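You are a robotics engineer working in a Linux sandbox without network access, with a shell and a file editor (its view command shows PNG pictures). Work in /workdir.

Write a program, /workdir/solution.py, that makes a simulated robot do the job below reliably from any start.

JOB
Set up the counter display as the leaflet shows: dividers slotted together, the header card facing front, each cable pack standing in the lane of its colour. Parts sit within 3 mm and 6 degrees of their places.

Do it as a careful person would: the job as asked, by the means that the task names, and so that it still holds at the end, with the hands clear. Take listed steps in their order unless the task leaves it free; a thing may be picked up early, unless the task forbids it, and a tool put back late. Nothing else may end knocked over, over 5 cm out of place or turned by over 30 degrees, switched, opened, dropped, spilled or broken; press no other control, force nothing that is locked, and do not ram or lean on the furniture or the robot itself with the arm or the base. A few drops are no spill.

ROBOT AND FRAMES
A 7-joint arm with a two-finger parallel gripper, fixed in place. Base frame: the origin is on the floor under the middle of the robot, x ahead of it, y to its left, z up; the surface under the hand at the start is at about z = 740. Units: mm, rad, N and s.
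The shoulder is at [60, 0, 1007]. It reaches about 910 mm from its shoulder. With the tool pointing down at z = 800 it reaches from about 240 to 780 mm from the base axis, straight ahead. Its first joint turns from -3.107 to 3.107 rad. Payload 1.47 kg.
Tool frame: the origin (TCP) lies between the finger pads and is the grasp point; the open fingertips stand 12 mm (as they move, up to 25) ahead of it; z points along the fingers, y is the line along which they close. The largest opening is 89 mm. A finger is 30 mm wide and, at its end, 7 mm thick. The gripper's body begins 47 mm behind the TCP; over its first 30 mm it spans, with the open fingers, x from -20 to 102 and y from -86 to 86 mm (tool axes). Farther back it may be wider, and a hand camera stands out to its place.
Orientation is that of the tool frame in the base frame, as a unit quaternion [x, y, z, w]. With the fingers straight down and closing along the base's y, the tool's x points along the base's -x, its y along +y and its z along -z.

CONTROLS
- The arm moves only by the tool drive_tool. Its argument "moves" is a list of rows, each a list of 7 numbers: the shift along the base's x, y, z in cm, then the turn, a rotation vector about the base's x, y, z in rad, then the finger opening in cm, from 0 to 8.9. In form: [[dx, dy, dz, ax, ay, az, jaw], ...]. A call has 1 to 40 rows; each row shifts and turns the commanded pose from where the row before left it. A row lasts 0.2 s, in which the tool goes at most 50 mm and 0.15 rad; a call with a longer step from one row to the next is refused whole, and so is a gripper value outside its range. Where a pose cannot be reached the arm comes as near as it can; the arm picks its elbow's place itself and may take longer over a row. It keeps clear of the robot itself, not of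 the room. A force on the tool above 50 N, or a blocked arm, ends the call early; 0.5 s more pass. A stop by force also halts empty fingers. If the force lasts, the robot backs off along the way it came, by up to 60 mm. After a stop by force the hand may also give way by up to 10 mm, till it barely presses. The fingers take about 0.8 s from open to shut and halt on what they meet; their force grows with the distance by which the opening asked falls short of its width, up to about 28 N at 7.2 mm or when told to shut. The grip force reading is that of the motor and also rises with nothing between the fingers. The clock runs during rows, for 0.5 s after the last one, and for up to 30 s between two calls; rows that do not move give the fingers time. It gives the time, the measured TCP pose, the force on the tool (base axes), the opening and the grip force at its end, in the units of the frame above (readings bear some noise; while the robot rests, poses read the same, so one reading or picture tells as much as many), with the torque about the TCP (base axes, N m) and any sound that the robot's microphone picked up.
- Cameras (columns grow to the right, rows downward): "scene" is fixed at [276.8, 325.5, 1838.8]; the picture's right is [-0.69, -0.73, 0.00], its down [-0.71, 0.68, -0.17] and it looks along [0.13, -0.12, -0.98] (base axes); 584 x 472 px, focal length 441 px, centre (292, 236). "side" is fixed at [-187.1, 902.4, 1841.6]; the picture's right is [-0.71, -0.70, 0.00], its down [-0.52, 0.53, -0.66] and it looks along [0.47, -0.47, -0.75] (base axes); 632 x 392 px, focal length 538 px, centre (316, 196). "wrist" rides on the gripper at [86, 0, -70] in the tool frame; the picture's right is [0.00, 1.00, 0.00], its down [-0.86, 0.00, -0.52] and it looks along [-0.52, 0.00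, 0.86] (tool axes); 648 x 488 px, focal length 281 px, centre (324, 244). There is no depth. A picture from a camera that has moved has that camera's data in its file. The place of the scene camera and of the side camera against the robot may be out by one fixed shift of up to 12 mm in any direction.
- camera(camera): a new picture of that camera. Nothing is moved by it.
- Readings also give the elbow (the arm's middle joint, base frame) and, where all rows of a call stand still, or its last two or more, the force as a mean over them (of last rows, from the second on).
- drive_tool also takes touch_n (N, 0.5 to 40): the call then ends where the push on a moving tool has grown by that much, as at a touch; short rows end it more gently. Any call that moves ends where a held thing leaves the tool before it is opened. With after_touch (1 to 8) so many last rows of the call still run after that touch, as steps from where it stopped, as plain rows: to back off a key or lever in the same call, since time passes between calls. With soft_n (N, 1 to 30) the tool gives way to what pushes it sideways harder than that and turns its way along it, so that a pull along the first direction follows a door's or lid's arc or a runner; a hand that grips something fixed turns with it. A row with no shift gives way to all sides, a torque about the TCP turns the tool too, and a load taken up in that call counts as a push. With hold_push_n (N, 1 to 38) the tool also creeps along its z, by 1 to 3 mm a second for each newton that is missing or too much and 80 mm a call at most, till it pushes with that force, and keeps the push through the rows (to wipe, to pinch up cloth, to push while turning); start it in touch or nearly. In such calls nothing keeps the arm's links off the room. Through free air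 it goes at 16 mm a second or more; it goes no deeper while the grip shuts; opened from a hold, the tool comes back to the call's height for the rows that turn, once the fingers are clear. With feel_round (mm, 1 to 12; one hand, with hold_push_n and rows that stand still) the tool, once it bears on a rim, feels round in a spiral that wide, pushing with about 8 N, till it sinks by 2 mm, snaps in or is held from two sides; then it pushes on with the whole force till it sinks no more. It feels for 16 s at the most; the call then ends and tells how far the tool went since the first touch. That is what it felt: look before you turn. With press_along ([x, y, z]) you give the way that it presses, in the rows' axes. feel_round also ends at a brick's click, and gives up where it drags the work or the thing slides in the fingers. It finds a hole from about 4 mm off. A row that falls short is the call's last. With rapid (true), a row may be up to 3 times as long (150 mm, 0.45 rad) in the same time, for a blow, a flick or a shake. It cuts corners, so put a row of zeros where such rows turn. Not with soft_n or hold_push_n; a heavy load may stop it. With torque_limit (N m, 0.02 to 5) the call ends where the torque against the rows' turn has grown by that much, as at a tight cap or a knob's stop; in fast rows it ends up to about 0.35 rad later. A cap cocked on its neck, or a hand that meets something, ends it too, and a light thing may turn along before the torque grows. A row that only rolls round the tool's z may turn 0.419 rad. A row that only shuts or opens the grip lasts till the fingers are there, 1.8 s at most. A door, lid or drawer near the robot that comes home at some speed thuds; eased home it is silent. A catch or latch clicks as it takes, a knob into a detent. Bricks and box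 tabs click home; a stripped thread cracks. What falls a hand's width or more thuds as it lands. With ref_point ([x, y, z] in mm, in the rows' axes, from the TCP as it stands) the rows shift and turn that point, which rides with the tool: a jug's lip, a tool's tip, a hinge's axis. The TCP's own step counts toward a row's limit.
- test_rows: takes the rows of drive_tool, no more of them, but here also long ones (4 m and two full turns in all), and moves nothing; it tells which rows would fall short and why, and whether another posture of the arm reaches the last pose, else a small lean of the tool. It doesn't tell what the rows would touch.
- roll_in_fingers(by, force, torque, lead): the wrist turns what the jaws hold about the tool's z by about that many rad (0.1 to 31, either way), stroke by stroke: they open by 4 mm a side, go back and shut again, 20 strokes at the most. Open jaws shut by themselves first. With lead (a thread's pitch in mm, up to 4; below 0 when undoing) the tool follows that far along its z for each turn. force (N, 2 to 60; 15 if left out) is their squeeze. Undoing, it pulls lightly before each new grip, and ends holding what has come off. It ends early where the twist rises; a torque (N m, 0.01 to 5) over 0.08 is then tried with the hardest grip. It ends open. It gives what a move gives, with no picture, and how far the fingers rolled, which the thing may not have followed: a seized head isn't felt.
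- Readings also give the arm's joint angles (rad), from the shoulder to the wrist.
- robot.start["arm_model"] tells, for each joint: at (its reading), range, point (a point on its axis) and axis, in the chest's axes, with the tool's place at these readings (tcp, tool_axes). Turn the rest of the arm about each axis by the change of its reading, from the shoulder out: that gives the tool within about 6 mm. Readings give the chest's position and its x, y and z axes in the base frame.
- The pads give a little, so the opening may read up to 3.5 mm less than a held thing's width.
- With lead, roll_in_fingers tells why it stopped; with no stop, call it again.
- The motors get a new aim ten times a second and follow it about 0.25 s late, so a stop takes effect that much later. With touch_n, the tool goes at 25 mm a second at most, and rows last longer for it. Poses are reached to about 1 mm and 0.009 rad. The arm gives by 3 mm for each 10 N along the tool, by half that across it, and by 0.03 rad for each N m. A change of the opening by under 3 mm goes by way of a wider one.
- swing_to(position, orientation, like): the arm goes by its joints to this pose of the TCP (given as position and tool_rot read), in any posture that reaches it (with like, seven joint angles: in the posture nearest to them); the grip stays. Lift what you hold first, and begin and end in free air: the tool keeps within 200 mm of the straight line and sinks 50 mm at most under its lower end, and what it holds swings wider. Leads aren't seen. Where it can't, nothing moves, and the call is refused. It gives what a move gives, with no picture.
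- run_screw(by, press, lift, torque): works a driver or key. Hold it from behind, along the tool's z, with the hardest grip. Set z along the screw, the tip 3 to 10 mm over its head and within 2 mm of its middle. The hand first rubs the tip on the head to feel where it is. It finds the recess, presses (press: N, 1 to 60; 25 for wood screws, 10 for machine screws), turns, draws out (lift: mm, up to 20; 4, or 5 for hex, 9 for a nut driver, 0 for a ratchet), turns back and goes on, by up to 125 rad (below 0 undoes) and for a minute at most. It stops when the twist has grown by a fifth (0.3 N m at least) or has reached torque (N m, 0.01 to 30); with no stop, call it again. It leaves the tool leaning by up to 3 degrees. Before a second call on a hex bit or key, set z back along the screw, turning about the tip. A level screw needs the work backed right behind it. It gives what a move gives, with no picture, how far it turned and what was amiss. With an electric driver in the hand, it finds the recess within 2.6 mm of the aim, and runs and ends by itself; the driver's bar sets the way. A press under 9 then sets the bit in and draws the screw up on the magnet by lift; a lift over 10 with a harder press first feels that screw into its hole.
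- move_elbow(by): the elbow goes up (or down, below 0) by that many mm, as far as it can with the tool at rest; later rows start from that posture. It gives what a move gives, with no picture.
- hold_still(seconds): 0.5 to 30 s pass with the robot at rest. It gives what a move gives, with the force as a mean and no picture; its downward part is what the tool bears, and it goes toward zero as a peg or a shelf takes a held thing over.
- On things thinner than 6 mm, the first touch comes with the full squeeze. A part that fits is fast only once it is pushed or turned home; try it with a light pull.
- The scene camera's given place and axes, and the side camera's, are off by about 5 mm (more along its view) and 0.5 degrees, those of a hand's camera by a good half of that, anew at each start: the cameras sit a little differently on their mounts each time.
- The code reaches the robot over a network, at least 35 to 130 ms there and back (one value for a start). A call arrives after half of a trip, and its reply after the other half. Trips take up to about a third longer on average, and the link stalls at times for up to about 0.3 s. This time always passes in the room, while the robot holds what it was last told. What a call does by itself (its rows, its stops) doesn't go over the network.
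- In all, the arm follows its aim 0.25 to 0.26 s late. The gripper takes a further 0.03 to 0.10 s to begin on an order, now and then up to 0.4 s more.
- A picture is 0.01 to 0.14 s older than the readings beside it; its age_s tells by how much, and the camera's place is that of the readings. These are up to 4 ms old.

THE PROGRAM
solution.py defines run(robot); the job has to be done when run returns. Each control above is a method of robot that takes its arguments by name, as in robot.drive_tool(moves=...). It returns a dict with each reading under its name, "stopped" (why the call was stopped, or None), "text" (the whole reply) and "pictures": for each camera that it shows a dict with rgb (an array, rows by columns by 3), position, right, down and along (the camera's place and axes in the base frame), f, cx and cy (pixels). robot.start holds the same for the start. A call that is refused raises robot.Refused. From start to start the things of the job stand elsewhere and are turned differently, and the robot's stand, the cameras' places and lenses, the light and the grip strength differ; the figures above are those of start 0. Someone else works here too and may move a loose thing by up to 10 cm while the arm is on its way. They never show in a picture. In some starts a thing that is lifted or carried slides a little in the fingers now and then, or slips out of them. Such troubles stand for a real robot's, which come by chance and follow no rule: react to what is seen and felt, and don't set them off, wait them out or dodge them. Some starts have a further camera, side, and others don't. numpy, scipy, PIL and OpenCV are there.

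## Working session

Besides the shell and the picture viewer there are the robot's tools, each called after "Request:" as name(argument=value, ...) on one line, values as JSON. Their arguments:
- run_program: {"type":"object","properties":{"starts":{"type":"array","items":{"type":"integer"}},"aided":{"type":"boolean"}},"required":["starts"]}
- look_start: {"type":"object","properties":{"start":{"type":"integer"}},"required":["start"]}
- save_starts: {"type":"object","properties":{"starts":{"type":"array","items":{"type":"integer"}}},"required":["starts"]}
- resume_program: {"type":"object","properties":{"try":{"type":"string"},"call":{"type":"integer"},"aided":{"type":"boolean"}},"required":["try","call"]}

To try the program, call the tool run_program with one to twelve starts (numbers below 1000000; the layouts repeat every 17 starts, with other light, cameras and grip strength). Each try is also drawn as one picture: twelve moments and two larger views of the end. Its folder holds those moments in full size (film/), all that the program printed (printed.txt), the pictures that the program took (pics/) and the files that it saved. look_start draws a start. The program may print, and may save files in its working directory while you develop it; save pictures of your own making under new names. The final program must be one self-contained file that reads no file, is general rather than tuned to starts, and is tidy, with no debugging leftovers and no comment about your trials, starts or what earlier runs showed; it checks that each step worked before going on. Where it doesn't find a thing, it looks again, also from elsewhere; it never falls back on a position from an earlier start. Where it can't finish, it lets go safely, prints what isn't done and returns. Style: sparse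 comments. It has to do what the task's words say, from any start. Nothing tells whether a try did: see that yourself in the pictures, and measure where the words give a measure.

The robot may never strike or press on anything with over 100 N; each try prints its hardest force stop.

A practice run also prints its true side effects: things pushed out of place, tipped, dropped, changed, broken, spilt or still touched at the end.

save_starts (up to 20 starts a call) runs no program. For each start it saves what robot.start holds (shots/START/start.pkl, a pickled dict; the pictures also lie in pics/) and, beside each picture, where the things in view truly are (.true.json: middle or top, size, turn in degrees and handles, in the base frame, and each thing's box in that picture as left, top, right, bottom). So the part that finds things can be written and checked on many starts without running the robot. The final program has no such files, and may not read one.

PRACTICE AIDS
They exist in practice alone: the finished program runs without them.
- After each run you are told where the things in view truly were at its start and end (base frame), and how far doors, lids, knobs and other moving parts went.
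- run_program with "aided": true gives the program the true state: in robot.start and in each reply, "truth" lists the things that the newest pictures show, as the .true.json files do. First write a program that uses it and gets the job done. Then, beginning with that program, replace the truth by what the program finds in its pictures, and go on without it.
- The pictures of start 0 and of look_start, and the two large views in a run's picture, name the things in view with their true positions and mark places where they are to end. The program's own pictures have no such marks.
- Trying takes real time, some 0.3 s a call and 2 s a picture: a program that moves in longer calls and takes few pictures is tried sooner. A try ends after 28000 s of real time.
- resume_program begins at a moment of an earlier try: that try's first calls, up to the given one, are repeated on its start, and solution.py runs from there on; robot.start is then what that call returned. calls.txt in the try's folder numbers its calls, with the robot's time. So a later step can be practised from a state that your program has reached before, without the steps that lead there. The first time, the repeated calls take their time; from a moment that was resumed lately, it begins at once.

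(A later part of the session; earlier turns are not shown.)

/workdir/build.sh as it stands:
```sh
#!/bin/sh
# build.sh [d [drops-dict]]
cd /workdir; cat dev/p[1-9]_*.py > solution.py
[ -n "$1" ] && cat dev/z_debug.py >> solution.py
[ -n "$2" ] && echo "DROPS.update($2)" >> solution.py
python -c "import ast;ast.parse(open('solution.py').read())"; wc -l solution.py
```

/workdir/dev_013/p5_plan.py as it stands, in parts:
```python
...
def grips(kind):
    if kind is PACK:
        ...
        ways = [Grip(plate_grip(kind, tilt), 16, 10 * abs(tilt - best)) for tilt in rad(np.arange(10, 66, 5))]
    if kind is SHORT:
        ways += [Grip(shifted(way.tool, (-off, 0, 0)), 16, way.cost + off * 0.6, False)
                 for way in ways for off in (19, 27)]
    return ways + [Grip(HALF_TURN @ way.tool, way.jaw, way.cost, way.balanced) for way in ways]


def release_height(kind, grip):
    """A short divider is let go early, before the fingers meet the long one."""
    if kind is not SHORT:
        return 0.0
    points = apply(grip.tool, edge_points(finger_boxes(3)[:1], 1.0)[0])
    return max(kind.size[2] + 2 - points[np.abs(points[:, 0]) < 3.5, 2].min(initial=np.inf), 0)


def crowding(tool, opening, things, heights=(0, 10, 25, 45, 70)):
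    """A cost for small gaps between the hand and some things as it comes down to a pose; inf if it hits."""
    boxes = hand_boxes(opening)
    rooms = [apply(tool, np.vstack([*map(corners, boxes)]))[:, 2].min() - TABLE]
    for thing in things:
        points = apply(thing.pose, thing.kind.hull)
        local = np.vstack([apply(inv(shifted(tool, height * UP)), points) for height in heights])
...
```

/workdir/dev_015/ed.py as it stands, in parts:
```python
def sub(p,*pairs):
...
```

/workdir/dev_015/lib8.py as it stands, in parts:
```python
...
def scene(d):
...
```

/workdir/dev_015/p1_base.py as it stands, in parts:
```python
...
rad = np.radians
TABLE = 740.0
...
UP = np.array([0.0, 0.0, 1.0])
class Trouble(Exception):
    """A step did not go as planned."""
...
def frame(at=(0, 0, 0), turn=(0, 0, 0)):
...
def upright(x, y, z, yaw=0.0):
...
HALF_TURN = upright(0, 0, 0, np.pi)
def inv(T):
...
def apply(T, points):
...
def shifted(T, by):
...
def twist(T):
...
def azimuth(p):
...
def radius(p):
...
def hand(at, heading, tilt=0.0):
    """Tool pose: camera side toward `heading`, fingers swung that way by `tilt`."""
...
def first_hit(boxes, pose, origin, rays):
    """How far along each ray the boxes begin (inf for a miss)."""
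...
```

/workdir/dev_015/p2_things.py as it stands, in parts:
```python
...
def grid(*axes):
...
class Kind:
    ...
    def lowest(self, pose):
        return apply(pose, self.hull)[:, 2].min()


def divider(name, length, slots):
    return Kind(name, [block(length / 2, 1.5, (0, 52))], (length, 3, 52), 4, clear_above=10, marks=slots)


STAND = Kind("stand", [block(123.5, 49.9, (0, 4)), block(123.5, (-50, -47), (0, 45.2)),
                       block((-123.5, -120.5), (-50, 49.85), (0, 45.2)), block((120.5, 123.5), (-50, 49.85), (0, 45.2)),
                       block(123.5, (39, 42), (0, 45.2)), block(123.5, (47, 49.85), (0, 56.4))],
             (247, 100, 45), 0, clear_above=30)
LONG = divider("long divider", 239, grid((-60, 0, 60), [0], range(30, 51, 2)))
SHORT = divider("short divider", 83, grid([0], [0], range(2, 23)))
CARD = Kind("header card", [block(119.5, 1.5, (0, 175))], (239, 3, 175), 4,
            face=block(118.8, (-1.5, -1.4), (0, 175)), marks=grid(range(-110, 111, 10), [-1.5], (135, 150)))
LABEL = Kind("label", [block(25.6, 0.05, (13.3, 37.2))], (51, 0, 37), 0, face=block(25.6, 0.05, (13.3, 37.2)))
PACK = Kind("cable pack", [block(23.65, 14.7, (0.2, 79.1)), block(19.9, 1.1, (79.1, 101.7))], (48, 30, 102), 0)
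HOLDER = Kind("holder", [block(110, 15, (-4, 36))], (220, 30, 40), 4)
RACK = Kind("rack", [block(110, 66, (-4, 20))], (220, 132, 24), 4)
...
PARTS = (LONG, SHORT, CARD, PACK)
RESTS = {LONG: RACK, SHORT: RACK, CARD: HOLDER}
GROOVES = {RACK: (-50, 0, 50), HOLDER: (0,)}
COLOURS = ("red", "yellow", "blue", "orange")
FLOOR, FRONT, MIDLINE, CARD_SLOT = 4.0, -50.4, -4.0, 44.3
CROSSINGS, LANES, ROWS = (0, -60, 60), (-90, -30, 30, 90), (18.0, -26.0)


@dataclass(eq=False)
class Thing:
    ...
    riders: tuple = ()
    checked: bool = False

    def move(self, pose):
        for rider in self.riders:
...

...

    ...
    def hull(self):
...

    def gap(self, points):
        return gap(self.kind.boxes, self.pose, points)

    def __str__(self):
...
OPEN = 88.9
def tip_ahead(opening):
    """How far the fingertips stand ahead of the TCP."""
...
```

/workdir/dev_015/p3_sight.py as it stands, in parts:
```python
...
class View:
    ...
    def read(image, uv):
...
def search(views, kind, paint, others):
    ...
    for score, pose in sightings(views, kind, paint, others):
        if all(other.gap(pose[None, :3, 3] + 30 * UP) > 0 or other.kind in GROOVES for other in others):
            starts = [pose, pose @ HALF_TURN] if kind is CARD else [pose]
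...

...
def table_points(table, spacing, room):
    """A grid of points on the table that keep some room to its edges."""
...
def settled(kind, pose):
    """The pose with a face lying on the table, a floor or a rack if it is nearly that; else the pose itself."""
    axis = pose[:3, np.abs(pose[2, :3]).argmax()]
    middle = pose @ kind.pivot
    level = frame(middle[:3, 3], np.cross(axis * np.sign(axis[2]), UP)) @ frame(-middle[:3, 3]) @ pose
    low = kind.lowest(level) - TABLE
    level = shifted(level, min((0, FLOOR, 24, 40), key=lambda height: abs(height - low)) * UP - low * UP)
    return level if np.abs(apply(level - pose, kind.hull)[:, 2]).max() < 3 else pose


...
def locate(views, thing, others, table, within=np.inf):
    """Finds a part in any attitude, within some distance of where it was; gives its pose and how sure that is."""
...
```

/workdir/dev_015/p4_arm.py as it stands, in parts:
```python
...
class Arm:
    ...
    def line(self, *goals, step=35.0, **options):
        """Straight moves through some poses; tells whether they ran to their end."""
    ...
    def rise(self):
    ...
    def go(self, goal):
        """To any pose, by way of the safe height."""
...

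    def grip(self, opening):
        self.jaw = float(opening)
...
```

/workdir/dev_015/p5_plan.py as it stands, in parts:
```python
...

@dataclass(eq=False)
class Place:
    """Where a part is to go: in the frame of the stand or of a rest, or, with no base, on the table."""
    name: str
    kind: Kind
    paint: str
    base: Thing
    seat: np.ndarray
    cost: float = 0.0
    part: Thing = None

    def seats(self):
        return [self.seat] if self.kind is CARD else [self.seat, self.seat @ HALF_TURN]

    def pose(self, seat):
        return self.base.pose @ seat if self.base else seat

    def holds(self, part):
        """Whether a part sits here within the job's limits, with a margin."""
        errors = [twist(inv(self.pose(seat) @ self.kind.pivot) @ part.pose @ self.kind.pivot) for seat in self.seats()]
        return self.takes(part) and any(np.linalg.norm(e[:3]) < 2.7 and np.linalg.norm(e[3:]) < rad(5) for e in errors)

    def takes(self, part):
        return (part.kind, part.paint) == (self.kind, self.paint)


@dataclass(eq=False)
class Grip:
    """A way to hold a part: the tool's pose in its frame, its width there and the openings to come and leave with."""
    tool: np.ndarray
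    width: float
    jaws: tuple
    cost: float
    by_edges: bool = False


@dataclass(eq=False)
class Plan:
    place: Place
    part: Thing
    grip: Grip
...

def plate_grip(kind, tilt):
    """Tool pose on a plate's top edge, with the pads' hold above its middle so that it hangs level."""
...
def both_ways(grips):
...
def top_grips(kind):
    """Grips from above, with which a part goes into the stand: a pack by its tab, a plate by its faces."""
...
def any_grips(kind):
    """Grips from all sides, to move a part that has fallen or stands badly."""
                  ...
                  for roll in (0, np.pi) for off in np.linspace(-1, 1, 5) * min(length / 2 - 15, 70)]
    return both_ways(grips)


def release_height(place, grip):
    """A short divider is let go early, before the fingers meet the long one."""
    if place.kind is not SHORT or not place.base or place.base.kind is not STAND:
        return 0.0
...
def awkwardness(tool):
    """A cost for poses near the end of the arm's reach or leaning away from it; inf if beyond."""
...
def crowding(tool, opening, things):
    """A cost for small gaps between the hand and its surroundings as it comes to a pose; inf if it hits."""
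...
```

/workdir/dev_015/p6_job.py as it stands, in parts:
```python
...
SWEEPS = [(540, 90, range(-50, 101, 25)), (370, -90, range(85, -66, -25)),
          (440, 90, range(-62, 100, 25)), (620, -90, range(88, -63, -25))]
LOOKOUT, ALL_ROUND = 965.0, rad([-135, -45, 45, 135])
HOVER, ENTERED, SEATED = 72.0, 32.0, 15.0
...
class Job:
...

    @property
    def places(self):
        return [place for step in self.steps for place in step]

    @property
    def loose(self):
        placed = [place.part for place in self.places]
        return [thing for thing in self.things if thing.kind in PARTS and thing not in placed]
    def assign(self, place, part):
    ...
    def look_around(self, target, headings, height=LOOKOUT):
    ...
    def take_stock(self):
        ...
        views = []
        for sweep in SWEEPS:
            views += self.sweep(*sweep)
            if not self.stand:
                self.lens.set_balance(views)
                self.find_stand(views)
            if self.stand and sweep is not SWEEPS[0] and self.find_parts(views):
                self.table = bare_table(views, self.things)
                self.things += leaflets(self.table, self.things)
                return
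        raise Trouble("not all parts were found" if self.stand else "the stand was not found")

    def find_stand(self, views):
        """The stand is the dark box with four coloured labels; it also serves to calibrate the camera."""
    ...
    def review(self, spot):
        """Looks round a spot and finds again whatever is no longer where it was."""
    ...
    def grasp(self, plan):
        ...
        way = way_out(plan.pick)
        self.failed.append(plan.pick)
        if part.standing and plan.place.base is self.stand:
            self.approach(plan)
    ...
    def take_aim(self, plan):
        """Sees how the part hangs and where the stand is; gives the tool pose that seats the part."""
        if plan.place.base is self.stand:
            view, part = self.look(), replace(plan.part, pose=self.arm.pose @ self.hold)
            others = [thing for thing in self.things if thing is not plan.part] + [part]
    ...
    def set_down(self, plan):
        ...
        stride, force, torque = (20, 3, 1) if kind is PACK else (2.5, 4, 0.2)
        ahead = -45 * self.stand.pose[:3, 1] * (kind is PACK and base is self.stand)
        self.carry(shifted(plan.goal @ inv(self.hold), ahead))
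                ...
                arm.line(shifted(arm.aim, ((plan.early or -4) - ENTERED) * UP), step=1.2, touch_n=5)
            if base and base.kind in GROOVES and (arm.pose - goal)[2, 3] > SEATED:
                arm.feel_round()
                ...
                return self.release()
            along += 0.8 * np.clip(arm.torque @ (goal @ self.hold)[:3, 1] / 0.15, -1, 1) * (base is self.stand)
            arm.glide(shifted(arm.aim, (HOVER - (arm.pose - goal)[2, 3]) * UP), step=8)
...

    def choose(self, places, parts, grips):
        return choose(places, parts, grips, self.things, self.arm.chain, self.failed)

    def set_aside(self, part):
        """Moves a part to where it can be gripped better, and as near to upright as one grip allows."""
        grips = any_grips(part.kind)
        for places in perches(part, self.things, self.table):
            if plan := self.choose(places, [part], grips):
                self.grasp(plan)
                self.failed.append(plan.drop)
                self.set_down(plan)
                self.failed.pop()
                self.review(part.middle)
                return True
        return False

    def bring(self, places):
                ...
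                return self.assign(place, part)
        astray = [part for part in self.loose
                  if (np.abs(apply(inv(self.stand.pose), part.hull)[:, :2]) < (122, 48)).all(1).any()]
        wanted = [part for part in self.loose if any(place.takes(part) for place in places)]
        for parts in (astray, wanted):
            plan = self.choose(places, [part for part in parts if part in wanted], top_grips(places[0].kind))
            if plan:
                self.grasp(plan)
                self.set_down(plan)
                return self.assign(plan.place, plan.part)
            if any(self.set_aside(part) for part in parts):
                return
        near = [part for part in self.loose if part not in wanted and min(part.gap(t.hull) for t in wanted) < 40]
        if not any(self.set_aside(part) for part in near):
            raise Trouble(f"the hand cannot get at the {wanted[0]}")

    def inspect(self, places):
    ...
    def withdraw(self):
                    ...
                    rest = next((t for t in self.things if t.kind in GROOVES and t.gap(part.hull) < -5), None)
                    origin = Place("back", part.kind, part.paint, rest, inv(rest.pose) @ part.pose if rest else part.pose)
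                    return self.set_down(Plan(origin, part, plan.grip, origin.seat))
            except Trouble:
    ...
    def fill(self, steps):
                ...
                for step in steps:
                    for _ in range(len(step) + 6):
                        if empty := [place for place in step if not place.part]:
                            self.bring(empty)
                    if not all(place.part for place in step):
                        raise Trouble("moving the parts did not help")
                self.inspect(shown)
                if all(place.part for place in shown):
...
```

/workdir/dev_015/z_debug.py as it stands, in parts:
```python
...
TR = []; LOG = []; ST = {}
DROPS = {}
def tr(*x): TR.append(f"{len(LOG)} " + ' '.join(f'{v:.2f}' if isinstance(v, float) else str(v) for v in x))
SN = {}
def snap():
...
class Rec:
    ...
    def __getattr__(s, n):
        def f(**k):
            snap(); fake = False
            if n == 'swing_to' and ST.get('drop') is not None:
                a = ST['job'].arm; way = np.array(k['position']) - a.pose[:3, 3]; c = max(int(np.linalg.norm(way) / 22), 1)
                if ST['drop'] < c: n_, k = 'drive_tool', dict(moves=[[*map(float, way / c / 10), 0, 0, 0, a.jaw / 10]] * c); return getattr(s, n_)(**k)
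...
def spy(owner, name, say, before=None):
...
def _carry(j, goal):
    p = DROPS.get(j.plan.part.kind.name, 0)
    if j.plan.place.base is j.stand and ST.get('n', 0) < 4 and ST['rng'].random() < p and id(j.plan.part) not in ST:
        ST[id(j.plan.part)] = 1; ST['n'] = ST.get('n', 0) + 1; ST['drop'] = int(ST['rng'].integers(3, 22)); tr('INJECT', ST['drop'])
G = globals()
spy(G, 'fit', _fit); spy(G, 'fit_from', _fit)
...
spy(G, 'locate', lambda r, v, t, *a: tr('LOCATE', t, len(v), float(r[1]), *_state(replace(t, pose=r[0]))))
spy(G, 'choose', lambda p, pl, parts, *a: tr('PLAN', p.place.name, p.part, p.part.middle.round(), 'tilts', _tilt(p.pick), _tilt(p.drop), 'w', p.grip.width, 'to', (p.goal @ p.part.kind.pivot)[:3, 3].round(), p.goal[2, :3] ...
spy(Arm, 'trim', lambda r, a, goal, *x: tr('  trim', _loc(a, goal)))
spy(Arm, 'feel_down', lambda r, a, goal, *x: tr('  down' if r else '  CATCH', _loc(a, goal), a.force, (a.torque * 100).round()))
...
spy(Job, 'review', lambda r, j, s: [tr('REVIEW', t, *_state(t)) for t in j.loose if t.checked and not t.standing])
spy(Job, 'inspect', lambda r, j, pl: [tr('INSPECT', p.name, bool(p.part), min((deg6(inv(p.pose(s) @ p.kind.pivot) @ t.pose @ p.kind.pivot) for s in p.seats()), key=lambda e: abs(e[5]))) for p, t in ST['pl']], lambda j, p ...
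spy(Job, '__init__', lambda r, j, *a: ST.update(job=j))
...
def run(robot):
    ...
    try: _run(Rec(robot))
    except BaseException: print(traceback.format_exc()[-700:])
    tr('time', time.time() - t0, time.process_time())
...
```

```bash
cd /workdir && cat dev/ed.py && python - <<'EOF'
exec(open('/workdir/dev/ed.py').read())
sub('p2_things.py',
('''RESTS = {LONG: RACK, SHORT: RACK, CARD: HOLDER}
GROOVES = {RACK: (-50, 0, 50), HOLDER: (0,)}
''',''),
('''CROSSINGS, LANES, ROWS = (0, -60, 60), (-90, -30, 30, 90), (18.0, -26.0)
''','''CROSSINGS, LANES, ROWS = (0, -60, 60), (-90, -30, 30, 90), (18.0, -26.0)
GROOVES = {RACK: (-50, 0, 50), HOLDER: (0,), STAND: (CARD_SLOT,)}
'''),
('''    checked: bool = False
''','''    checked: bool = False
    handled: int = 0
'''),
('''    def gap(self, points):
        return gap(self.kind.boxes, self.pose, points)
''','''    @property
    def lying(self):
        return abs(self.pose[2, 2]) < 0.5 if self.kind is PACK else abs(self.pose[2, 1]) > 0.8

    def gap(self, points):
        return gap(self.kind.boxes, self.pose, points)
'''),
('''        return apply(pose, self.hull)[:, 2].min()
''','''        return apply(pose, self.hull)[:, 2].min()

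    def levelled(self, pose, height):
        """The nearest pose with a face down, at some height above the table."""
        axis, middle = pose[:3, np.abs(pose[2, :3]).argmax()], (pose @ self.pivot)[:3, 3]
        turn = np.cross(axis * np.sign(axis[2]), UP)
        level = frame(middle, turn / np.sinc(np.arcsin(np.linalg.norm(turn)) / np.pi)) @ frame(-middle) @ pose
        return shifted(level, (TABLE + height - self.lowest(level)) * UP)
'''))
sub('p3_sight.py',
('''    axis = pose[:3, np.abs(pose[2, :3]).argmax()]
    middle = pose @ kind.pivot
    level = frame(middle[:3, 3], np.cross(axis * np.sign(axis[2]), UP)) @ frame(-middle[:3, 3]) @ pose
    low = kind.lowest(level) - TABLE
    level = shifted(level, min((0, FLOOR, 24, 40), key=lambda height: abs(height - low)) * UP - low * UP)
    return level if np.abs(apply(level - pose, kind.hull)[:, 2]).max() < 3 else pose
''','''    levels = [kind.levelled(pose, height) for height in (0, FLOOR, 24, 40)]
    return min([*levels, pose], key=lambda T: np.abs(apply(T - pose, kind.hull)[:, 2]).max() + 3 * (T is pose))
'''),
("or other.kind in GROOVES for other","or other.kind in (RACK, HOLDER) for other"))
s=open('/workdir/dev/p5_plan.py').read()
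a,b=s.index('@dataclass(eq=False)\nclass Place'),s.index('def plate_grip')
s=s[:a]+'''@dataclass(eq=False)
class Place:
    """Where a part is to go: in the frame of a base or, with none, on the table. Those of the leaflet have a name."""
    kind: Kind
    paint: str
    base: Thing
    seat: np.ndarray
    name: str = ""
    turns: tuple = (0.0, np.pi)
    cost: float = 0.0
    part: Thing = None

    def pose(self, turn=0.0):
        return (self.base.pose @ self.seat if self.base else self.seat) @ upright(0, 0, 0, turn)

    def holds(self, part):
        """Whether a part sits here within the job's limits, with a margin."""
        errors = [twist(inv(self.pose(turn) @ self.kind.pivot) @ part.pose @ self.kind.pivot) for turn in self.turns]
        return self.takes(part) and any(np.linalg.norm(e[:3]) < 2.6 and np.linalg.norm(e[3:]) < rad(5) for e in errors)

    def takes(self, part):
        return (part.kind, part.paint) == (self.kind, self.paint)


@dataclass(eq=False)
class Grip:
    """A way to hold a part: the tool's pose in its frame, its width there and the openings to come and leave with."""
    tool: np.ndarray
    width: float
    jaws: tuple
    cost: float
    by_edges: bool = False


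@dataclass(eq=False)
class Plan:
    place: Place
    part: Thing
    grip: Grip
    turn: float = 0.0
    early: float = 0.0

    @property
    def final(self):
        return bool(self.place.name)

    @property
    def pick(self):
        return self.part.pose @ self.grip.tool

    @property
    def goal(self):
        return self.place.pose(self.turn)

    @property
    def drop(self):
        return shifted(self.goal @ self.grip.tool, self.early * UP)


'''+s[b:]
a=s.index('def choose(')
s=s[:a]+'''def choose(places, parts, grips, things, chain, failed=(), leads_on=lambda part, place, turn: True):
    """The best way to bring one of the parts to one of the places, or None; it shuns tool poses that failed."""
    def unease(tool):
        errors = [twist(inv(pose) @ tool) / (12, 12, 12, 0.3, 0.3, 0.3) for pose in failed]
        failures = sum(np.exp(-error @ error) for error in errors)
        return awkwardness(tool) + (6 * failures if failures < 1.3 else np.inf)

    @cache
    def picking(part, grip):
        return crowding(part.pose @ grip.tool, grip.jaws[0], things)

    def arm_clear(tool):
        forearm = chain.forearm(tool)
        return forearm is not None and min(forearm[:, 2].min() - TABLE, *(t.gap(forearm) for t in things)) > 62

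    @cache
    def reaches(part, grip):
        return arm_clear(part.pose @ grip.tool)

    options = []
    for part, grip in itertools.product(parts, grips):
        cost = grip.cost + unease(part.pose @ grip.tool)
        if cost < np.inf and picking(part, grip) < np.inf:
            plans = [Plan(place, part, grip, turn, release_height(place, grip))
                     for place in places if place.takes(part) for turn in place.turns]
            options += [(cost + picking(part, grip) + plan.place.cost + unease(plan.drop), plan) for plan in plans]
    best, least = None, np.inf
    for cost, plan in sorted(options, key=lambda option: option[0]):
        if cost < least and reaches(plan.part, plan.grip):
            others = [thing for thing in things if thing is not plan.part]
            cost += crowding(plan.drop, plan.grip.jaws[1], others + [replace(plan.part, pose=plan.goal)])
            if cost < least and arm_clear(plan.drop) and leads_on(plan.part, plan.place, plan.turn):
                best, least = plan, cost
    return best


def perches(part, things, table):
    """Lists of places to set a part down for a new grip, each nearer to upright than the next; last, to drag it to."""
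    kind, others = part.kind, [thing for thing in things if thing is not part and thing.kind is not LABEL]

    def laid(*turn):
        T = frame(turn=turn) @ inv(kind.pivot)
        return shifted(T, -kind.lowest(T) * UP)

    def free(base, seats, **options):
        places = [Place(kind, part.paint, base, seat, **options) for seat in seats]
        for place in places:
            pose = place.pose()
            room = min(thing.gap(apply(pose, kind.hull)) for thing in others if thing is not base)
            distances = np.linalg.norm(pose[:3, 3] - part.middle) + radius(pose[:3, 3])
            place.cost = np.inf if room < 4 else 30 / room + distances / 100 + 3 * bool(base and base.kind is STAND)
        return [place for place in places if place.cost < np.inf]

    def on_table(attitudes, yaws):
        spots, size = [], max(kind.size) / 2
        for spot in sorted(table_points(table, 8, size + 25), key=lambda spot: np.linalg.norm(spot - part.middle)):
            if (330 < radius(spot) < 660 and len(spots) < 16
                    and all(np.linalg.norm(spot - other) > 70 for other in spots)
                    and min(thing.gap(spot[None]) for thing in others) > size + 10):
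                spots.append(spot)
        return free(None, [upright(*spot, azimuth(spot) + yaw) @ T for spot in spots for yaw in yaws for T in attitudes])

    def in_grooves(attitudes):
        places = []
        for base, T in itertools.product([thing for thing in others if thing.kind in GROOVES], attitudes):
            end = max(base.kind.size[0] / 2 - 8 - apply(T, kind.hull)[:, 0].max(), 0)
            places += free(base, [shifted(T, (x, y, FLOOR - base.kind.foot))
                                  for x, y in grid(np.unique(np.linspace(-end, end, 5)), GROOVES[base.kind])])
        return places

    def along_table():
        inland, seats = table_points(table, 4, 50), []
        least = min(min(thing.gap(part.hull) for thing in others), 4) - 1
        for angle in rad(range(0, 360, 20)):
            for length in range(10, 250, 10):
                shift = length * np.array([np.cos(angle), np.sin(angle), 0])
                if min(thing.gap(part.hull + shift) for thing in others) < least:
                    break
                if length % 60 == 0 and np.linalg.norm((inland - part.middle - shift)[:, :2], axis=1).min() < 10:
                    seats.append(kind.levelled(shifted(part.pose, shift), 0))
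        return free(None, seats, turns=(0.0,))

    flat, on_side = upright(0, 0, 0, -np.pi / 2) @ laid(np.pi / 2, 0, 0), laid(0, -np.pi / 2, 0)
    if kind is PACK:
        lists = [on_table([np.eye(4)], rad(range(0, 180, 30))), on_table([flat, on_side], rad([-45, 0, 45]))]
    else:
        lists = [in_grooves([np.eye(4)]), in_grooves([on_side, HALF_TURN @ on_side]),
                 on_table([flat] * (kind is not CARD), rad([-45, 0, 45, 90]))]
    return lists + [along_table() if part.lying else []]


def detour(part, homes, things, table, chain, failed):
    """A plan that takes a part to a perch; if possible, to one from which it can go on to a better one or home."""
    *lists, drags = perches(part, things, table)
    grips = any_grips(part.kind)
    ladder = [(homes, top_grips(part.kind)), *((places, grips) for places in lists), (drags, presses(part))]

    @cache
    def leads_on(part, place, turn):
        moved = replace(part, pose=place.pose(turn))
        after = [moved if thing is part else thing for thing in things]
        better = itertools.takewhile(lambda rung: place not in rung[0], ladder)
        return any(choose(places, [moved], grips, after, chain) for places, grips in better)

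    for test in ([leads_on], []):
        for places, grips in ladder[1:]:
            if places and (plan := choose(places, [part], grips, things, chain, failed, *test)):
                return plan
    return None


def steps(stand, lanes):
    """The leaflet's steps, each a list of places."""
    def place(name, kind, paint, x, y, yaw=0.0, **options):
        return Place(kind, paint, stand, upright(x, y, FLOOR, yaw), name, **options)

    return [[place("long divider", LONG, "white", 0, MIDLINE)],
            [place(f"short divider at {x} mm", SHORT, "white", x, MIDLINE, np.pi / 2) for x in CROSSINGS],
            [place("header card", CARD, "green", 0, CARD_SLOT, turns=(0.0,))],
            *([place(f"{colour} pack, {row} row", PACK, colour, x, y) for x, colour in zip(LANES, lanes)]
              for row, y in zip(("back", "front"), ROWS))]


'''
open('/workdir/dev/p5_plan.py','w').write(s)
sub('p5_plan.py',
('''    return both_ways(grips)


def release_height''','''    if kind is SHORT:
        grips += [Grip(hand((0, 0, level), np.pi / 2, tilt) @ frame((0, 0, depth - tip_ahead(length))),
                       length, (OPEN, OPEN), 5 - depth / 10)
                  for level, tilt, depth in grid((16, 38), rad(range(-165, 181, 15)), (10, 2))]
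    return both_ways(grips)


def presses(part):
    """The shut fingertips on the middle of a lying part, to drag it."""
    grips = []
    for heading, tilt in grid(rad(range(0, 360, 45)), rad([0, 20, 40])):
        tool = hand(part.middle + 60 * UP, heading, tilt) @ frame((0, 0, -tip_ahead(0)))
        fall = min(first_hit(part.kind.boxes, part.pose, tip, -UP)
                   for tip in apply(tool, grid((-15, 0, 15), (-7, 7), [tip_ahead(0)])))
        if fall < np.inf:
            grips.append(Grip(inv(part.pose) @ shifted(tool, -fall * UP), 0, (0, 0), 5 * tilt))
    return grips


def release_height'''),
("if place.kind is not SHORT or not place.base or place.base.kind is not STAND:","if place.kind is not SHORT or not place.name:"))
sub('p6_job.py',
('''        for sweep in SWEEPS:
            part.pose, score = locate(views, part, self.things, self.table)
            if score > 0.2:
                height = part.hull[:, 2].max() + 60
                close = self.look_around(part.middle, azimuth(part.middle) + ALL_ROUND, max(height, LOOKOUT))
                part.pose, score = locate(close, part, self.things, self.table, 50)
                if score > 0.4:
                    part.checked = True
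                    self.lost.remove(part)
                    self.things.append(part)
                    return
            views''','''        covered = any(not other.standing and other.gap(part.hull) < 10 for other in self.loose)
        for sweep in SWEEPS:
            pose, score = locate(views, part, self.things, self.table)
            if score > 0.2:
                seen = replace(part, pose=pose)
                height = max(seen.hull[:, 2].max() + 60, LOOKOUT)
                close = self.look_around(seen.middle, azimuth(seen.middle) + ALL_ROUND, height)
                pose, score = locate(close, seen, self.things, self.table, 50)
            part.checked = score > 0.4
            if part.checked or covered:
                part.pose = pose if part.checked else part.pose
                self.lost.remove(part)
                self.things.append(part)
                return
            views'''),
('''        self.failed.append(plan.pick)
        if part.standing and plan.place.base is self.stand:''','''        self.failed.append(plan.pick)
        if part.standing and plan.final:'''),
('''        if plan.place.base is self.stand:
            view, part''','''        if plan.final:
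            view, part'''),
("(kind is PACK and base is self.stand)","(kind is PACK and plan.final)"),
("if base and base.kind in GROOVES and (arm.pose","if base and base is not self.stand and (arm.pose"),
("-1, 1) * (base is self.stand)","-1, 1) * plan.final"),
('''    def choose(self, places, parts, grips):
        return choose(places, parts, grips, self.things, self.arm.chain, self.failed)

    def set_aside(self, part):
        """Moves a part to where it can be gripped better, and as near to upright as one grip allows."""
        grips = any_grips(part.kind)
        for places in perches(part, self.things, self.table):
            if plan := self.choose(places, [part], grips):
                self.grasp(plan)
                self.failed.append(plan.drop)
                self.set_down(plan)
                self.failed.pop()
                self.review(part.middle)
                return True
        return False
''','''    def drag(self, plan):
        arm, part = self.arm, plan.part
        arm.jaw = 0.0
        arm.go(shifted(plan.pick, 15 * UP))
        arm.line(shifted(plan.pick, -8 * UP), step=1.5, touch_n=3)
        arm.press_along(((plan.goal @ part.kind.pivot)[:3, 3] - part.middle) * (1, 1, 0))
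        part.pose = plan.goal
        arm.rise()

    def move(self, plan):
        plan.part.handled += 1
        if not plan.grip.width:
            return self.drag(plan)
        self.grasp(plan)
        self.failed.append(plan.drop)
        self.set_down(plan)
        self.failed.pop()

    def set_aside(self, part):
        """Moves a part to where it can be gripped better; tells whether there was a way."""
        homes = [place for place in self.places if not place.part]
        plan = detour(part, homes, self.things, self.table, self.arm.chain, self.failed)
        if plan:
            self.move(plan)
            self.review(part.middle)
        return bool(plan)
'''),
('''        astray = [part for part in self.loose
                  if (np.abs(apply(inv(self.stand.pose), part.hull)[:, :2]) < (122, 48)).all(1).any()]
        wanted = [part for part in self.loose if any(place.takes(part) for place in places)]
        for parts in (astray, wanted):
            plan = self.choose(places, [part for part in parts if part in wanted], top_grips(places[0].kind))
            if plan:
                self.grasp(plan)
                self.set_down(plan)
                return self.assign(plan.place, plan.part)
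            if any(self.set_aside(part) for part in parts):
                return
        near = [part for part in self.loose if part not in wanted and min(part.gap(t.hull) for t in wanted) < 40]
        if not any(self.set_aside(part) for part in near):
            raise Trouble(f"the hand cannot get at the {wanted[0]}")
''','''        loose = [part for part in self.loose if part.handled < PATIENCE]
        astray = [part for part in loose
                  if (np.abs(apply(inv(self.stand.pose), part.hull)[:, :2]) < (122, 48)).all(1).any()]
        wanted = [part for part in loose if any(place.takes(part) for place in places)]
        near = [part for part in loose if part not in wanted and any(part.gap(other.hull) < 40 for other in wanted)]
        for parts in (astray, wanted, near):
            plan = choose(places, [part for part in parts if part in wanted], top_grips(places[0].kind),
                          self.things, self.arm.chain, self.failed)
            if plan:
                self.move(plan)
                return self.assign(plan.place, plan.part)
            if any(self.set_aside(part) for part in parts):
                return
        self.failed.clear()
        raise Trouble(f"there is no way to bring the {places[0].name}")
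'''),
('''                    origin = Place("back", part.kind, part.paint, rest, inv(rest.pose) @ part.pose if rest else part.pose)
                    return self.set_down(Plan(origin, part, plan.grip, origin.seat))''','''                    origin = Place(part.kind, part.paint, rest, inv(rest.pose) @ part.pose if rest else part.pose)
                    return self.set_down(Plan(origin, part, plan.grip))'''),
('''                    for _ in range(len(step) + 6):
                        if empty := [place for place in step if not place.part]:
                            self.bring(empty)
                    if not all(place.part for place in step):
                        raise Trouble("moving the parts did not help")
''','''                    while empty := [place for place in step if not place.part]:
                        self.bring(empty)
'''),
("LOOKOUT, ALL_ROUND =","PATIENCE = 12\nLOOKOUT, ALL_ROUND ="))
sub('p4_arm.py',
('''    def grip(self, opening):''','''    def press_along(self, shift):
        """Moves level while it bears down lightly."""
        self.line(shifted(self.aim, shift), step=5, hold_push_n=6, press_along=[0, 0, -1])
        self.aim = self.pose

    def grip(self, opening):'''))
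EOF
./build.sh
```

```text
def sub(p,*pairs):
    p='/workdir/dev/'+p; s=open(p).read()
    for a,b in pairs:
        assert s.count(a)==1,(p,a,s.count(a)); s=s.replace(a,b)
    open(p,'w').write(s)
1578 solution.py
```

```bash
cd /workdir && python - <<'EOF'
exec(open('/workdir/dev/ed.py').read())
sub('p6_job.py',("near = [part for part in loose if part not in wanted and any(part.gap(other.hull) < 40 for other in wanted)]",
"""near = [part for part in loose if part.handled < 2 and part not in wanted
                and any(part.gap(other.hull) < 40 for other in wanted)]"""))
EOF
ls /tmp/sc_* ; cat dev/surv.py dev/load.py | head -50
cat > dev/lib13.py <<'EOF'
exec(open('/workdir/dev/lib8.py').read())
def name(p):
    b=p.place.base.kind.name[:4] if p.place.base else 'tab'
    return f"[{'DRAG' if not p.grip.width else 'w%d'%p.grip.width} {b} {'xyz'[np.abs(p.goal[2,:3]).argmax()]} {tilt(p.pick)}>{tilt(p.drop)}]"
def rescue(part,th,table,chain,homes):
    out=''; t0=time.time()
    for _ in range(5):
        p=choose(homes,[part],top_grips(part.kind),th,chain)
        if p: return f'OK {out} {name(p)} {time.time()-t0:.0f}s'
        p=detour(part,homes,th,table,chain,[])
        if not p: break
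        out+=name(p); part.pose=p.goal
    return f'FAIL {out} {time.time()-t0:.0f}s'
def prepare(th,kind,rng):
    """puts earlier parts in place; gives the part and its homes"""
    S=steps(th[0],COLOURS); i={LONG:0,SHORT:1,CARD:2}.get(kind) if kind is not PACK else rng.integers(3,5)
    done=[p for s in S[:i] for p in s]+list(rng.permutation(S[i])[:rng.integers(len(S[i]))]); used=[]
    for p in done:
        t=next(t for t in th if p.takes(t) and t not in used); t.pose=p.pose(); used.append(t)
    homes=[p for p in S[i] if p not in done]
    return rng.choice([t for t in th if t not in used and homes[0].takes(t)]),homes
EOF
cat > dev/t13.py <<'EOF'
exec(open('/workdir/dev/lib13.py').read())
kind={'l':LONG,'s':SHORT,'p':PACK,'c':CARD}[sys.argv[1]]; n=int(sys.argv[2])
for d in sys.argv[3:]:
  for k in range(n):
    rng=np.random.default_rng([k,int(d[-2:])]); th,table,chain=scene(d); part,homes=prepare(th,kind,rng); a=part.middle
    for _ in range(300):
        at=a+(th[0].middle-a)*rng.random()+rng.normal(size=3)*50
        att=frame(turn=(np.pi/2*rng.choice([-1,1]),0,0)) if kind is not PACK or rng.random()<.7 else frame(turn=(0,np.pi/2,0))
        T=kind.levelled(upright(*at,rng.random()*6.3)@att@inv(kind.pivot),0); H=apply(T,kind.hull)
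        room=min(min(t.gap(H),gap(kind.boxes,T,t.hull)) for t in th if t is not part)
        if 0<room<(12 if k%2 else 999) and not (np.abs(apply(inv(th[0].pose),H)[:,:2])<(122,48)).all(1).any(): break
    else: continue
    part.pose=T; print(d[-2:],k,part.middle[:2].round(),round(room),rescue(part,th,table,chain,homes),flush=True)
EOF
(timeout 550 python dev/t13.py l 2 015_start40 015_start52 015_start55 015_start56 015_start58 > /tmp/o1 2>&1 &  timeout 550 python dev/t13.py l 2 015_start59 015_start62 015_start63 015_start64 015_start65 > /tmp/o2 2>&1; wait); cat /tmp/o1 /tmp/o2
```

```text
/tmp/sc_014_start19.pkl
/tmp/sc_014_start23.pkl
/tmp/sc_014_start33.pkl
/tmp/sc_014_start37.pkl
"""surveys() -> (name, views, things(stand+labels), truth list)"""
exec(open('/workdir/dev/replay.py').read())
def survey(d):
    cache=f'/tmp/sv_{d}.pkl'
    if not os.path.exists(cache):
        if d<'009':
            log,T=pickle.load(open(f'/workdir/runs/{d}/log.pkl','rb')); lens,V,S,C,st,*_=boot(log); tr=[l['truth'] for l in log if l['tag']=='survey']
            R=[(l['pic'],l['pose'],l['opening']) for l in log if l['tag']=='survey']; sp=st.pose
        else:
            SN=replay(d); ks=sorted(SN); k1=[k for k in ks if len(SN[k]['things'])>5][0]; v,th=state(SN[k1]); lens=v.lens; sp=th[0].pose
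            ks=[k for k in ks if k<=k1]; ks=ks[:7]+ks[-7:]; R=[(SN[k]['pic'],SN[k]['pose'],SN[k]['opening']) for k in ks]; tr=[SN[k]['truth'] for k in ks]
        T={}
        for x in tr:
            for t in x or []: T[t['name'],tuple(t['centre'])]=t
        pickle.dump((R,lens.mount,lens.given,lens.balance,sp,list(T.values())),open(cache,'wb'))
    R,m,g,b,sp,T=pickle.load(open(cache,'rb')); lens=Lens(R[0][0],R[0][1]); lens.mount,lens.given,lens.balance=m,g,b
    st=Thing(STAND,'dark',sp); st.riders=[Thing(LABEL,c,sp@frame((x,FRONT,0))) for x,c in zip(LANES,COLOURS)]
    return [View(*r,lens) for r in R],[st,*st.riders],T
ALL=[p.split('/')[-1] for p in sorted(glob.glob('/workdir/runs/007_*')+glob.glob('/workdir/runs/01[2-9]_*')) if p[-11:] not in ('013_start23','007_start26','012_start23','012_start28','012_start37','012_start46')]
import pickle,glob,sys,time; sys.path.insert(0,'/workdir')
from mont import mont
for _f in sorted(glob.glob('/workdir/dev/p[1-9]_*.py')): exec(compile(open(_f).read(),_f,'exec'))
np.set_printoptions(precision=2,suppress=True,linewidth=200)
KINDS={'display stand':(STAND,'dark'),'long divider':(LONG,'white'),'short divider':(SHORT,'white'),'header card':(CARD,'green'),**{c+' cable pack':(PACK,c) for c in COLOURS}}
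def true_thing(t):
    k,p=KINDS[t['name']]; return Thing(k,p,upright(*t['centre'][:2],t['foot_top_z'][0],rad(t['yaw'])))
def draw(view,things,others=None,reach=2,sc=1):
    im=cv2.resize((255*np.clip(view.raw*view.lens.balance/255,0,1)**.8).astype(np.uint8),None,fx=sc,fy=sc,interpolation=cv2.INTER_CUBIC)
    for t in things:
        _,uv,_=outline(view,t,t.pose,others or things,reach)
        for q in uv: cv2.circle(im,tuple(((q+.5)*sc-.5).round().astype(int)),0,(255,0,255),-1)
        for q in match(view,t,t.pose,others or things,reach).uv: cv2.circle(im,tuple(((q+.5)*sc-.5).round().astype(int)),0,(0,255,0),-1)
    return im
def boot(log,mode=0):
    if mode:
        P=[frame(l['pic']['position'],Rotation.from_matrix(np.transpose([l['pic'][n] for n in ('right','down','along')])).as_rotvec()) for l in log]
        x=np.linalg.lstsq(np.vstack([np.hstack([l['pose'][:3,:3],np.eye(3)]) for l in log]),np.hstack([p[:3,3]-l['pose'][:3,3] for p,l in zip(P,log)]),rcond=None)[0]
        M=frame(x[:3],np.mean([turn_of(inv(l['pose'])@p) for p,l in zip(P,log)],0))
        log=[dict(l,pose=between(l['pose'],shifted(p,-x[3:])@inv(M),mode)) for p,l in zip(P,log)]
    lens=Lens(log[0]['pic'],log[0]['pose']); V=[View(l['pic'],l['pose'],l['opening'],lens) for l in log]
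    S=[v for v,l in zip(V,log) if l['tag']=='survey']; C=[v for v,l in zip(V,log) if l['tag']=='stand']; lens.set_balance(S)
    R=search(S,STAND,'dark',[],3); st=R[0][1]
    L=[read_labels(C,st.pose@upright(0,0,0,t))[1] for t in (0,np.pi)]; k=int(np.argmax(L)); st.pose=st.pose@upright(0,0,0,k*np.pi)
    st.riders=[Thing(LABEL,c,st.pose@frame((x,-49.75,0))) for x,c in zip(LANES,COLOURS)]
    calibrate(lens,C+S,st); [v.refresh() for v in V]
    return lens,V,S,C,st,R,L,k
40 0 [360. 617.] 22 OK [w52 rack x 0>90] [w3 stan z 70>20] 9s
40 1 [344. 677.] 7 OK [w52 rack x 0>90] [w3 stan z 70>20] 12s
52 0 [375. 441.] 14 OK [w52 rack x 0>90] [w3 stan z 60>30] 11s
52 1 [567. 249.] 3 OK [w52 rack x 0>90] [w3 stan z 60>30] 8s
55 0 [211. 614.] 5 OK [w52 rack x 0>90] [w3 stan z 70>20] 4s
55 1 [218. 610.] 0 OK [w52 rack x 0>90] [w3 stan z 70>20] 12s
56 0 [258. 586.] 36 OK [w52 rack x 0>90] [w3 stan z 70>20] 9s
56 1 [240. 598.] 10 OK [w52 rack x 0>90] [w3 stan z 70>20] 9s
58 0 [307. 175.] 46 OK [w52 rack x 0>90] [w3 stan z 35>55] 4s
58 1 [525. 199.] 2 OK [DRAG tab y 0>0][w52 rack x 0>90] [w3 stan z 35>55] 10s
59 0 [514. 218.] 24 OK [w52 rack x 0>90] [w3 stan z 70>20] 4s
59 1 [469. 253.] 10 OK [w52 rack x 0>90] [w3 stan z 35>55] 3s
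62 0 [706. 434.] 8 OK [DRAG tab y 20>20][w52 stan x 0>90] [w3 stan z 60>30] 7s
62 1 [712. 430.] 10 OK [DRAG tab y 20>20][w52 stan x 0>90] [w3 stan z 40>50] 14s
63 0 [ 39. 546.] 18 OK [w52 rack x 0>90] [w3 stan z 70>20] 5s
64 0 [612. 456.] 6 OK [DRAG tab y 20>20][w52 rack x 0>90] [w3 stan z 65>25] 17s
64 1 [275. 107.] 2 OK [w52 stan x 0>90] [w3 stan z 50>40] 5s
65 1 [375. 329.] 3 OK [w52 rack x 0>90] [w3 stan z 60>30] 7s
```

```bash
cd /workdir && (timeout 570 python dev/t13.py s 2 015_start40 015_start52 015_start55 015_start56 015_start58 015_start59 015_start62 015_start63 015_start64 015_start65 > /tmp/o1 2>&1 &  timeout 570 python dev/t13.py p 2 015_start40 015_start52 015_start55 015_start56 015_start58 015_start59 015_start62 015_start63 015_start64 015_start65 > /tmp/o2 2>&1; wait); cat /tmp/o1 /tmp/o2
```

```text
40 0 [150. 626.] 6 OK [w52 rack x 0>90][w3 rack z 45>45] [w3 stan z 25>25] 17s
40 1 [  9. 783.] 9 OK [DRAG tab y 20>20][w52 rack x 0>90][w3 rack z 45>45] [w3 stan z 25>25] 21s
52 0 [616. 422.] 7 OK [w83 tab y 0>0][w52 rack x 0>90][w3 rack z 60>30] [w3 stan z 10>10] 47s
52 1 [555. 256.] 2 OK [w52 rack x 0>90][w3 rack z 45>45] [w3 stan z 10>10] 26s
55 0 [182. 566.] 1 OK [w52 tab y 0>0][w52 rack x 0>90][w3 rack z 60>30] [w3 stan z 10>10] 62s
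55 1 [273. 655.] 6 OK [w52 rack x 0>90][w3 rack z 60>30] [w3 stan z 10>10] 40s
56 0 [183. 522.] 45 OK [w52 rack x 0>90] [w3 stan z 50>40] 18s
56 1 [259. 541.] 3 OK [w52 rack x 0>90][w3 rack z 45>45] [w3 stan z 10>10] 23s
58 0 [390. 417.] 25 OK [w52 rack x 0>90][w3 rack z 30>60] [w3 stan z 10>10] 22s
58 1 [404. 444.] 0 OK [w52 rack x 0>90][w3 rack z 45>45] [w3 stan z 10>10] 23s
59 0 [330. 264.] 18 OK [w52 rack x 0>90][w3 rack z 30>60] [w3 stan z 10>10] 27s
59 1 [503. 277.] 12 OK [w52 rack x 0>90] [w3 stan z 45>45] 5s
62 0 [449. 403.] 54 OK [w52 stan x 0>90] [w3 stan z 25>65] 6s
62 1 [639. 432.] 9 OK [DRAG tab y 20>20][DRAG tab y 20>20][w52 stan x 0>90][w3 rack z 45>45] [w3 stan z 65>65] 37s
63 0 [ 85. 540.] 8 OK [w83 tab y 0>0][w52 rack x 0>90][w3 rack z 60>30] [w3 stan z 10>10] 49s
63 1 [107. 589.] 3 OK [w52 rack x 0>90][w3 rack z 60>30] [w3 stan z 10>10] 29s
64 0 [346. 271.] 21 OK [w83 tab y 0>0][w52 rack x 0>90][w3 rack z 30>60] [w3 stan z 10>10] 30s
64 1 [573. 330.] 7 OK [w52 rack x 0>90][w3 rack z 30>60] [w3 stan z 10>10] 26s
65 0 [384. 532.] 29 OK [w52 rack x 0>90][w3 rack z 60>30] [w3 stan z 10>10] 32s
40 0 [378. 361.] 21 OK [w48 tab z 15>75] [w40 stan z 11>11] 17s
40 1 [516. 224.] 5 OK  [w40 stan z 70>20] 0s
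52 0 [ 386. -107.] 16 OK [w48 tab z 15>75] [w40 stan z 11>11] 22s
52 1 [430.  -6.] 1 OK [w48 tab y 0>0][w48 tab z 15>75] [w40 stan z 11>11] 74s
55 0 [322. 345.] 44 OK  [w40 stan z 70>20] 1s
55 1 [434. 487.] 9 OK [w30 tab z 15>75] [w40 stan z 11>11] 12s
56 0 [403. 428.] 6 OK [DRAG tab y 0>0][w48 tab z 15>75] [w40 stan z 11>11] 66s
56 1 [391. 401.] 3 OK [w30 tab z 15>75] [w40 stan z 11>11] 23s
58 0 [370.   7.] 47 OK  [w40 stan z 70>20] 0s
58 1 [345. -55.] 8 OK [w48 tab z 30>60] [w40 stan z 11>11] 16s
59 0 [375. -63.] 6 OK  [w40 stan z 70>20] 0s
59 1 [377.  38.] 1 FAIL  22s
62 0 [617. 154.] 3 OK [w48 tab y 0>0] [w40 stan z 70>20] 30s
62 1 [486. -39.] 2 OK [w48 tab y 0>0][w48 tab z 30>60] [w40 stan z 11>11] 63s
63 0 [277. 366.] 21 OK [w48 tab z 15>75] [w40 stan z 11>11] 21s
63 1 [284. 455.] 1 OK [w48 tab z 30>60] [w40 stan z 11>11] 14s
64 0 [ 434. -140.] 16 OK [w48 tab y 15>15][w48 tab z 0>90] [w40 stan z 11>11] 119s
```

```bash
cd /workdir && python - <<'EOF'
exec(open('/workdir/dev/ed.py').read())
sub('p5_plan.py',("rad(range(-165, 181, 15)), (10, 2))]","rad(range(-165, 181, 15)), (10, 4))]"))
sub('z_debug.py',
("DROPS = {}\n","OPT = dict(drops={}, most=4, steps=None, cap=1100, drag=0, moved=0, again=0, late=22)\nclass Cut(BaseException): pass\n"),
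("            snap(); fake = False\n","            snap(); fake = False\n            if len(LOG) > OPT['cap']: raise Cut\n"),
("""    p = DROPS.get(j.plan.part.kind.name, 0)
    if j.plan.place.base is j.stand and ST.get('n', 0) < 4 and ST['rng'].random() < p and id(j.plan.part) not in ST:
        ST[id(j.plan.part)] = 1; ST['n'] = ST.get('n', 0) + 1; ST['drop'] = int(ST['rng'].integers(3, 22)); tr('INJECT', ST['drop'])
""","""    p = OPT['drops'].get(j.plan.part.kind.name, 0) if id(j.plan.part) not in ST else OPT['again']
    if ST.get('n', 0) < OPT['most'] and ST['rng'].random() < p:
        ST[id(j.plan.part)] = 1; ST['n'] = ST.get('n', 0) + 1; ST['drop'] = int(ST['rng'].integers(3, OPT['late'])); tr('INJECT', ST['drop'])
def _plan(j, p):
    if p.final and p.part.standing and ('m', id(p.part)) not in ST and ST['rng'].random() < OPT['moved']:
        ST['m', id(p.part)] = 1
        for _ in range(50):
            a = ST['rng'].random() * 6.3; T = shifted(p.part.pose, ST['rng'].uniform(10, 100) * np.array([np.cos(a), np.sin(a), 0])) @ upright(0, 0, 0, ST['rng'].normal() * .3)
            if p.part.kind is PACK and min(t.gap(apply(T, PACK.hull)) for t in j.things if t is not p.part) > 15: tr('BELIEF', (T - p.part.pose)[:2, 3]); p.part.pose = T; break
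    tr('PLAN', p.place.name or 'aside ' + (p.place.base.kind.name if p.place.base else 'table'), '|', p.part, p.part.middle.round(), 'tilts', _tilt(p.pick), _tilt(p.drop), 'w', p.grip.width, 'to', (p.goal @ p.part.kind.pivot)[:3, 3].round(), p.goal[2, :3].round())
_detour = detour
def detour(part, homes, things, table, chain, failed):
    if part.lying and ('d', id(part)) not in ST:
        ST['d', id(part)] = 1
        if ST['rng'].random() < OPT['drag'] and (p := choose(perches(part, things, table)[-1], [part], presses(part), things, chain)): tr('FORCED DRAG'); return p
    t0 = time.process_time(); p = _detour(part, homes, things, table, chain, failed); tr('detour' if p else 'NOPLAN', part, time.process_time() - t0); return p
_steps = steps
def steps(*a): s = _steps(*a); return [s[k] for k in OPT['steps']] if OPT['steps'] else s
"""),
("spy(G, 'choose', lambda p, pl, parts, *a: tr('PLAN', p.place.name, p.part, p.part.middle.round(), 'tilts', _tilt(p.pick), _tilt(p.drop), 'w', p.grip.width, 'to', (p.goal @ p.part.kind.pivot)[:3, 3].round(), p.goal[2, :3].round()) if p else parts and tr('NOPLAN', parts[0], len(pl), pl and pl[0].name))\n",
 "spy(Job, 'move', None, _plan)\nspy(Arm, 'press_along', lambda r, a, s: tr('  DRAGGED', s, a.pose[:3, 3], a.force))\n"),
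("for s in p.seats()), key","for s in p.turns), key"),
("    except BaseException: print","    except Cut: print('CUT OFF')\n    except BaseException: print"))
EOF
sed -i 's/DROPS.update(\$2)/OPT.update($2)/' build.sh
./build.sh d "drops={'short divider':.6,'long divider':.7},steps=[0,1],drag=.5,most=3,cap=900"
```

```text
1685 solution.py
```

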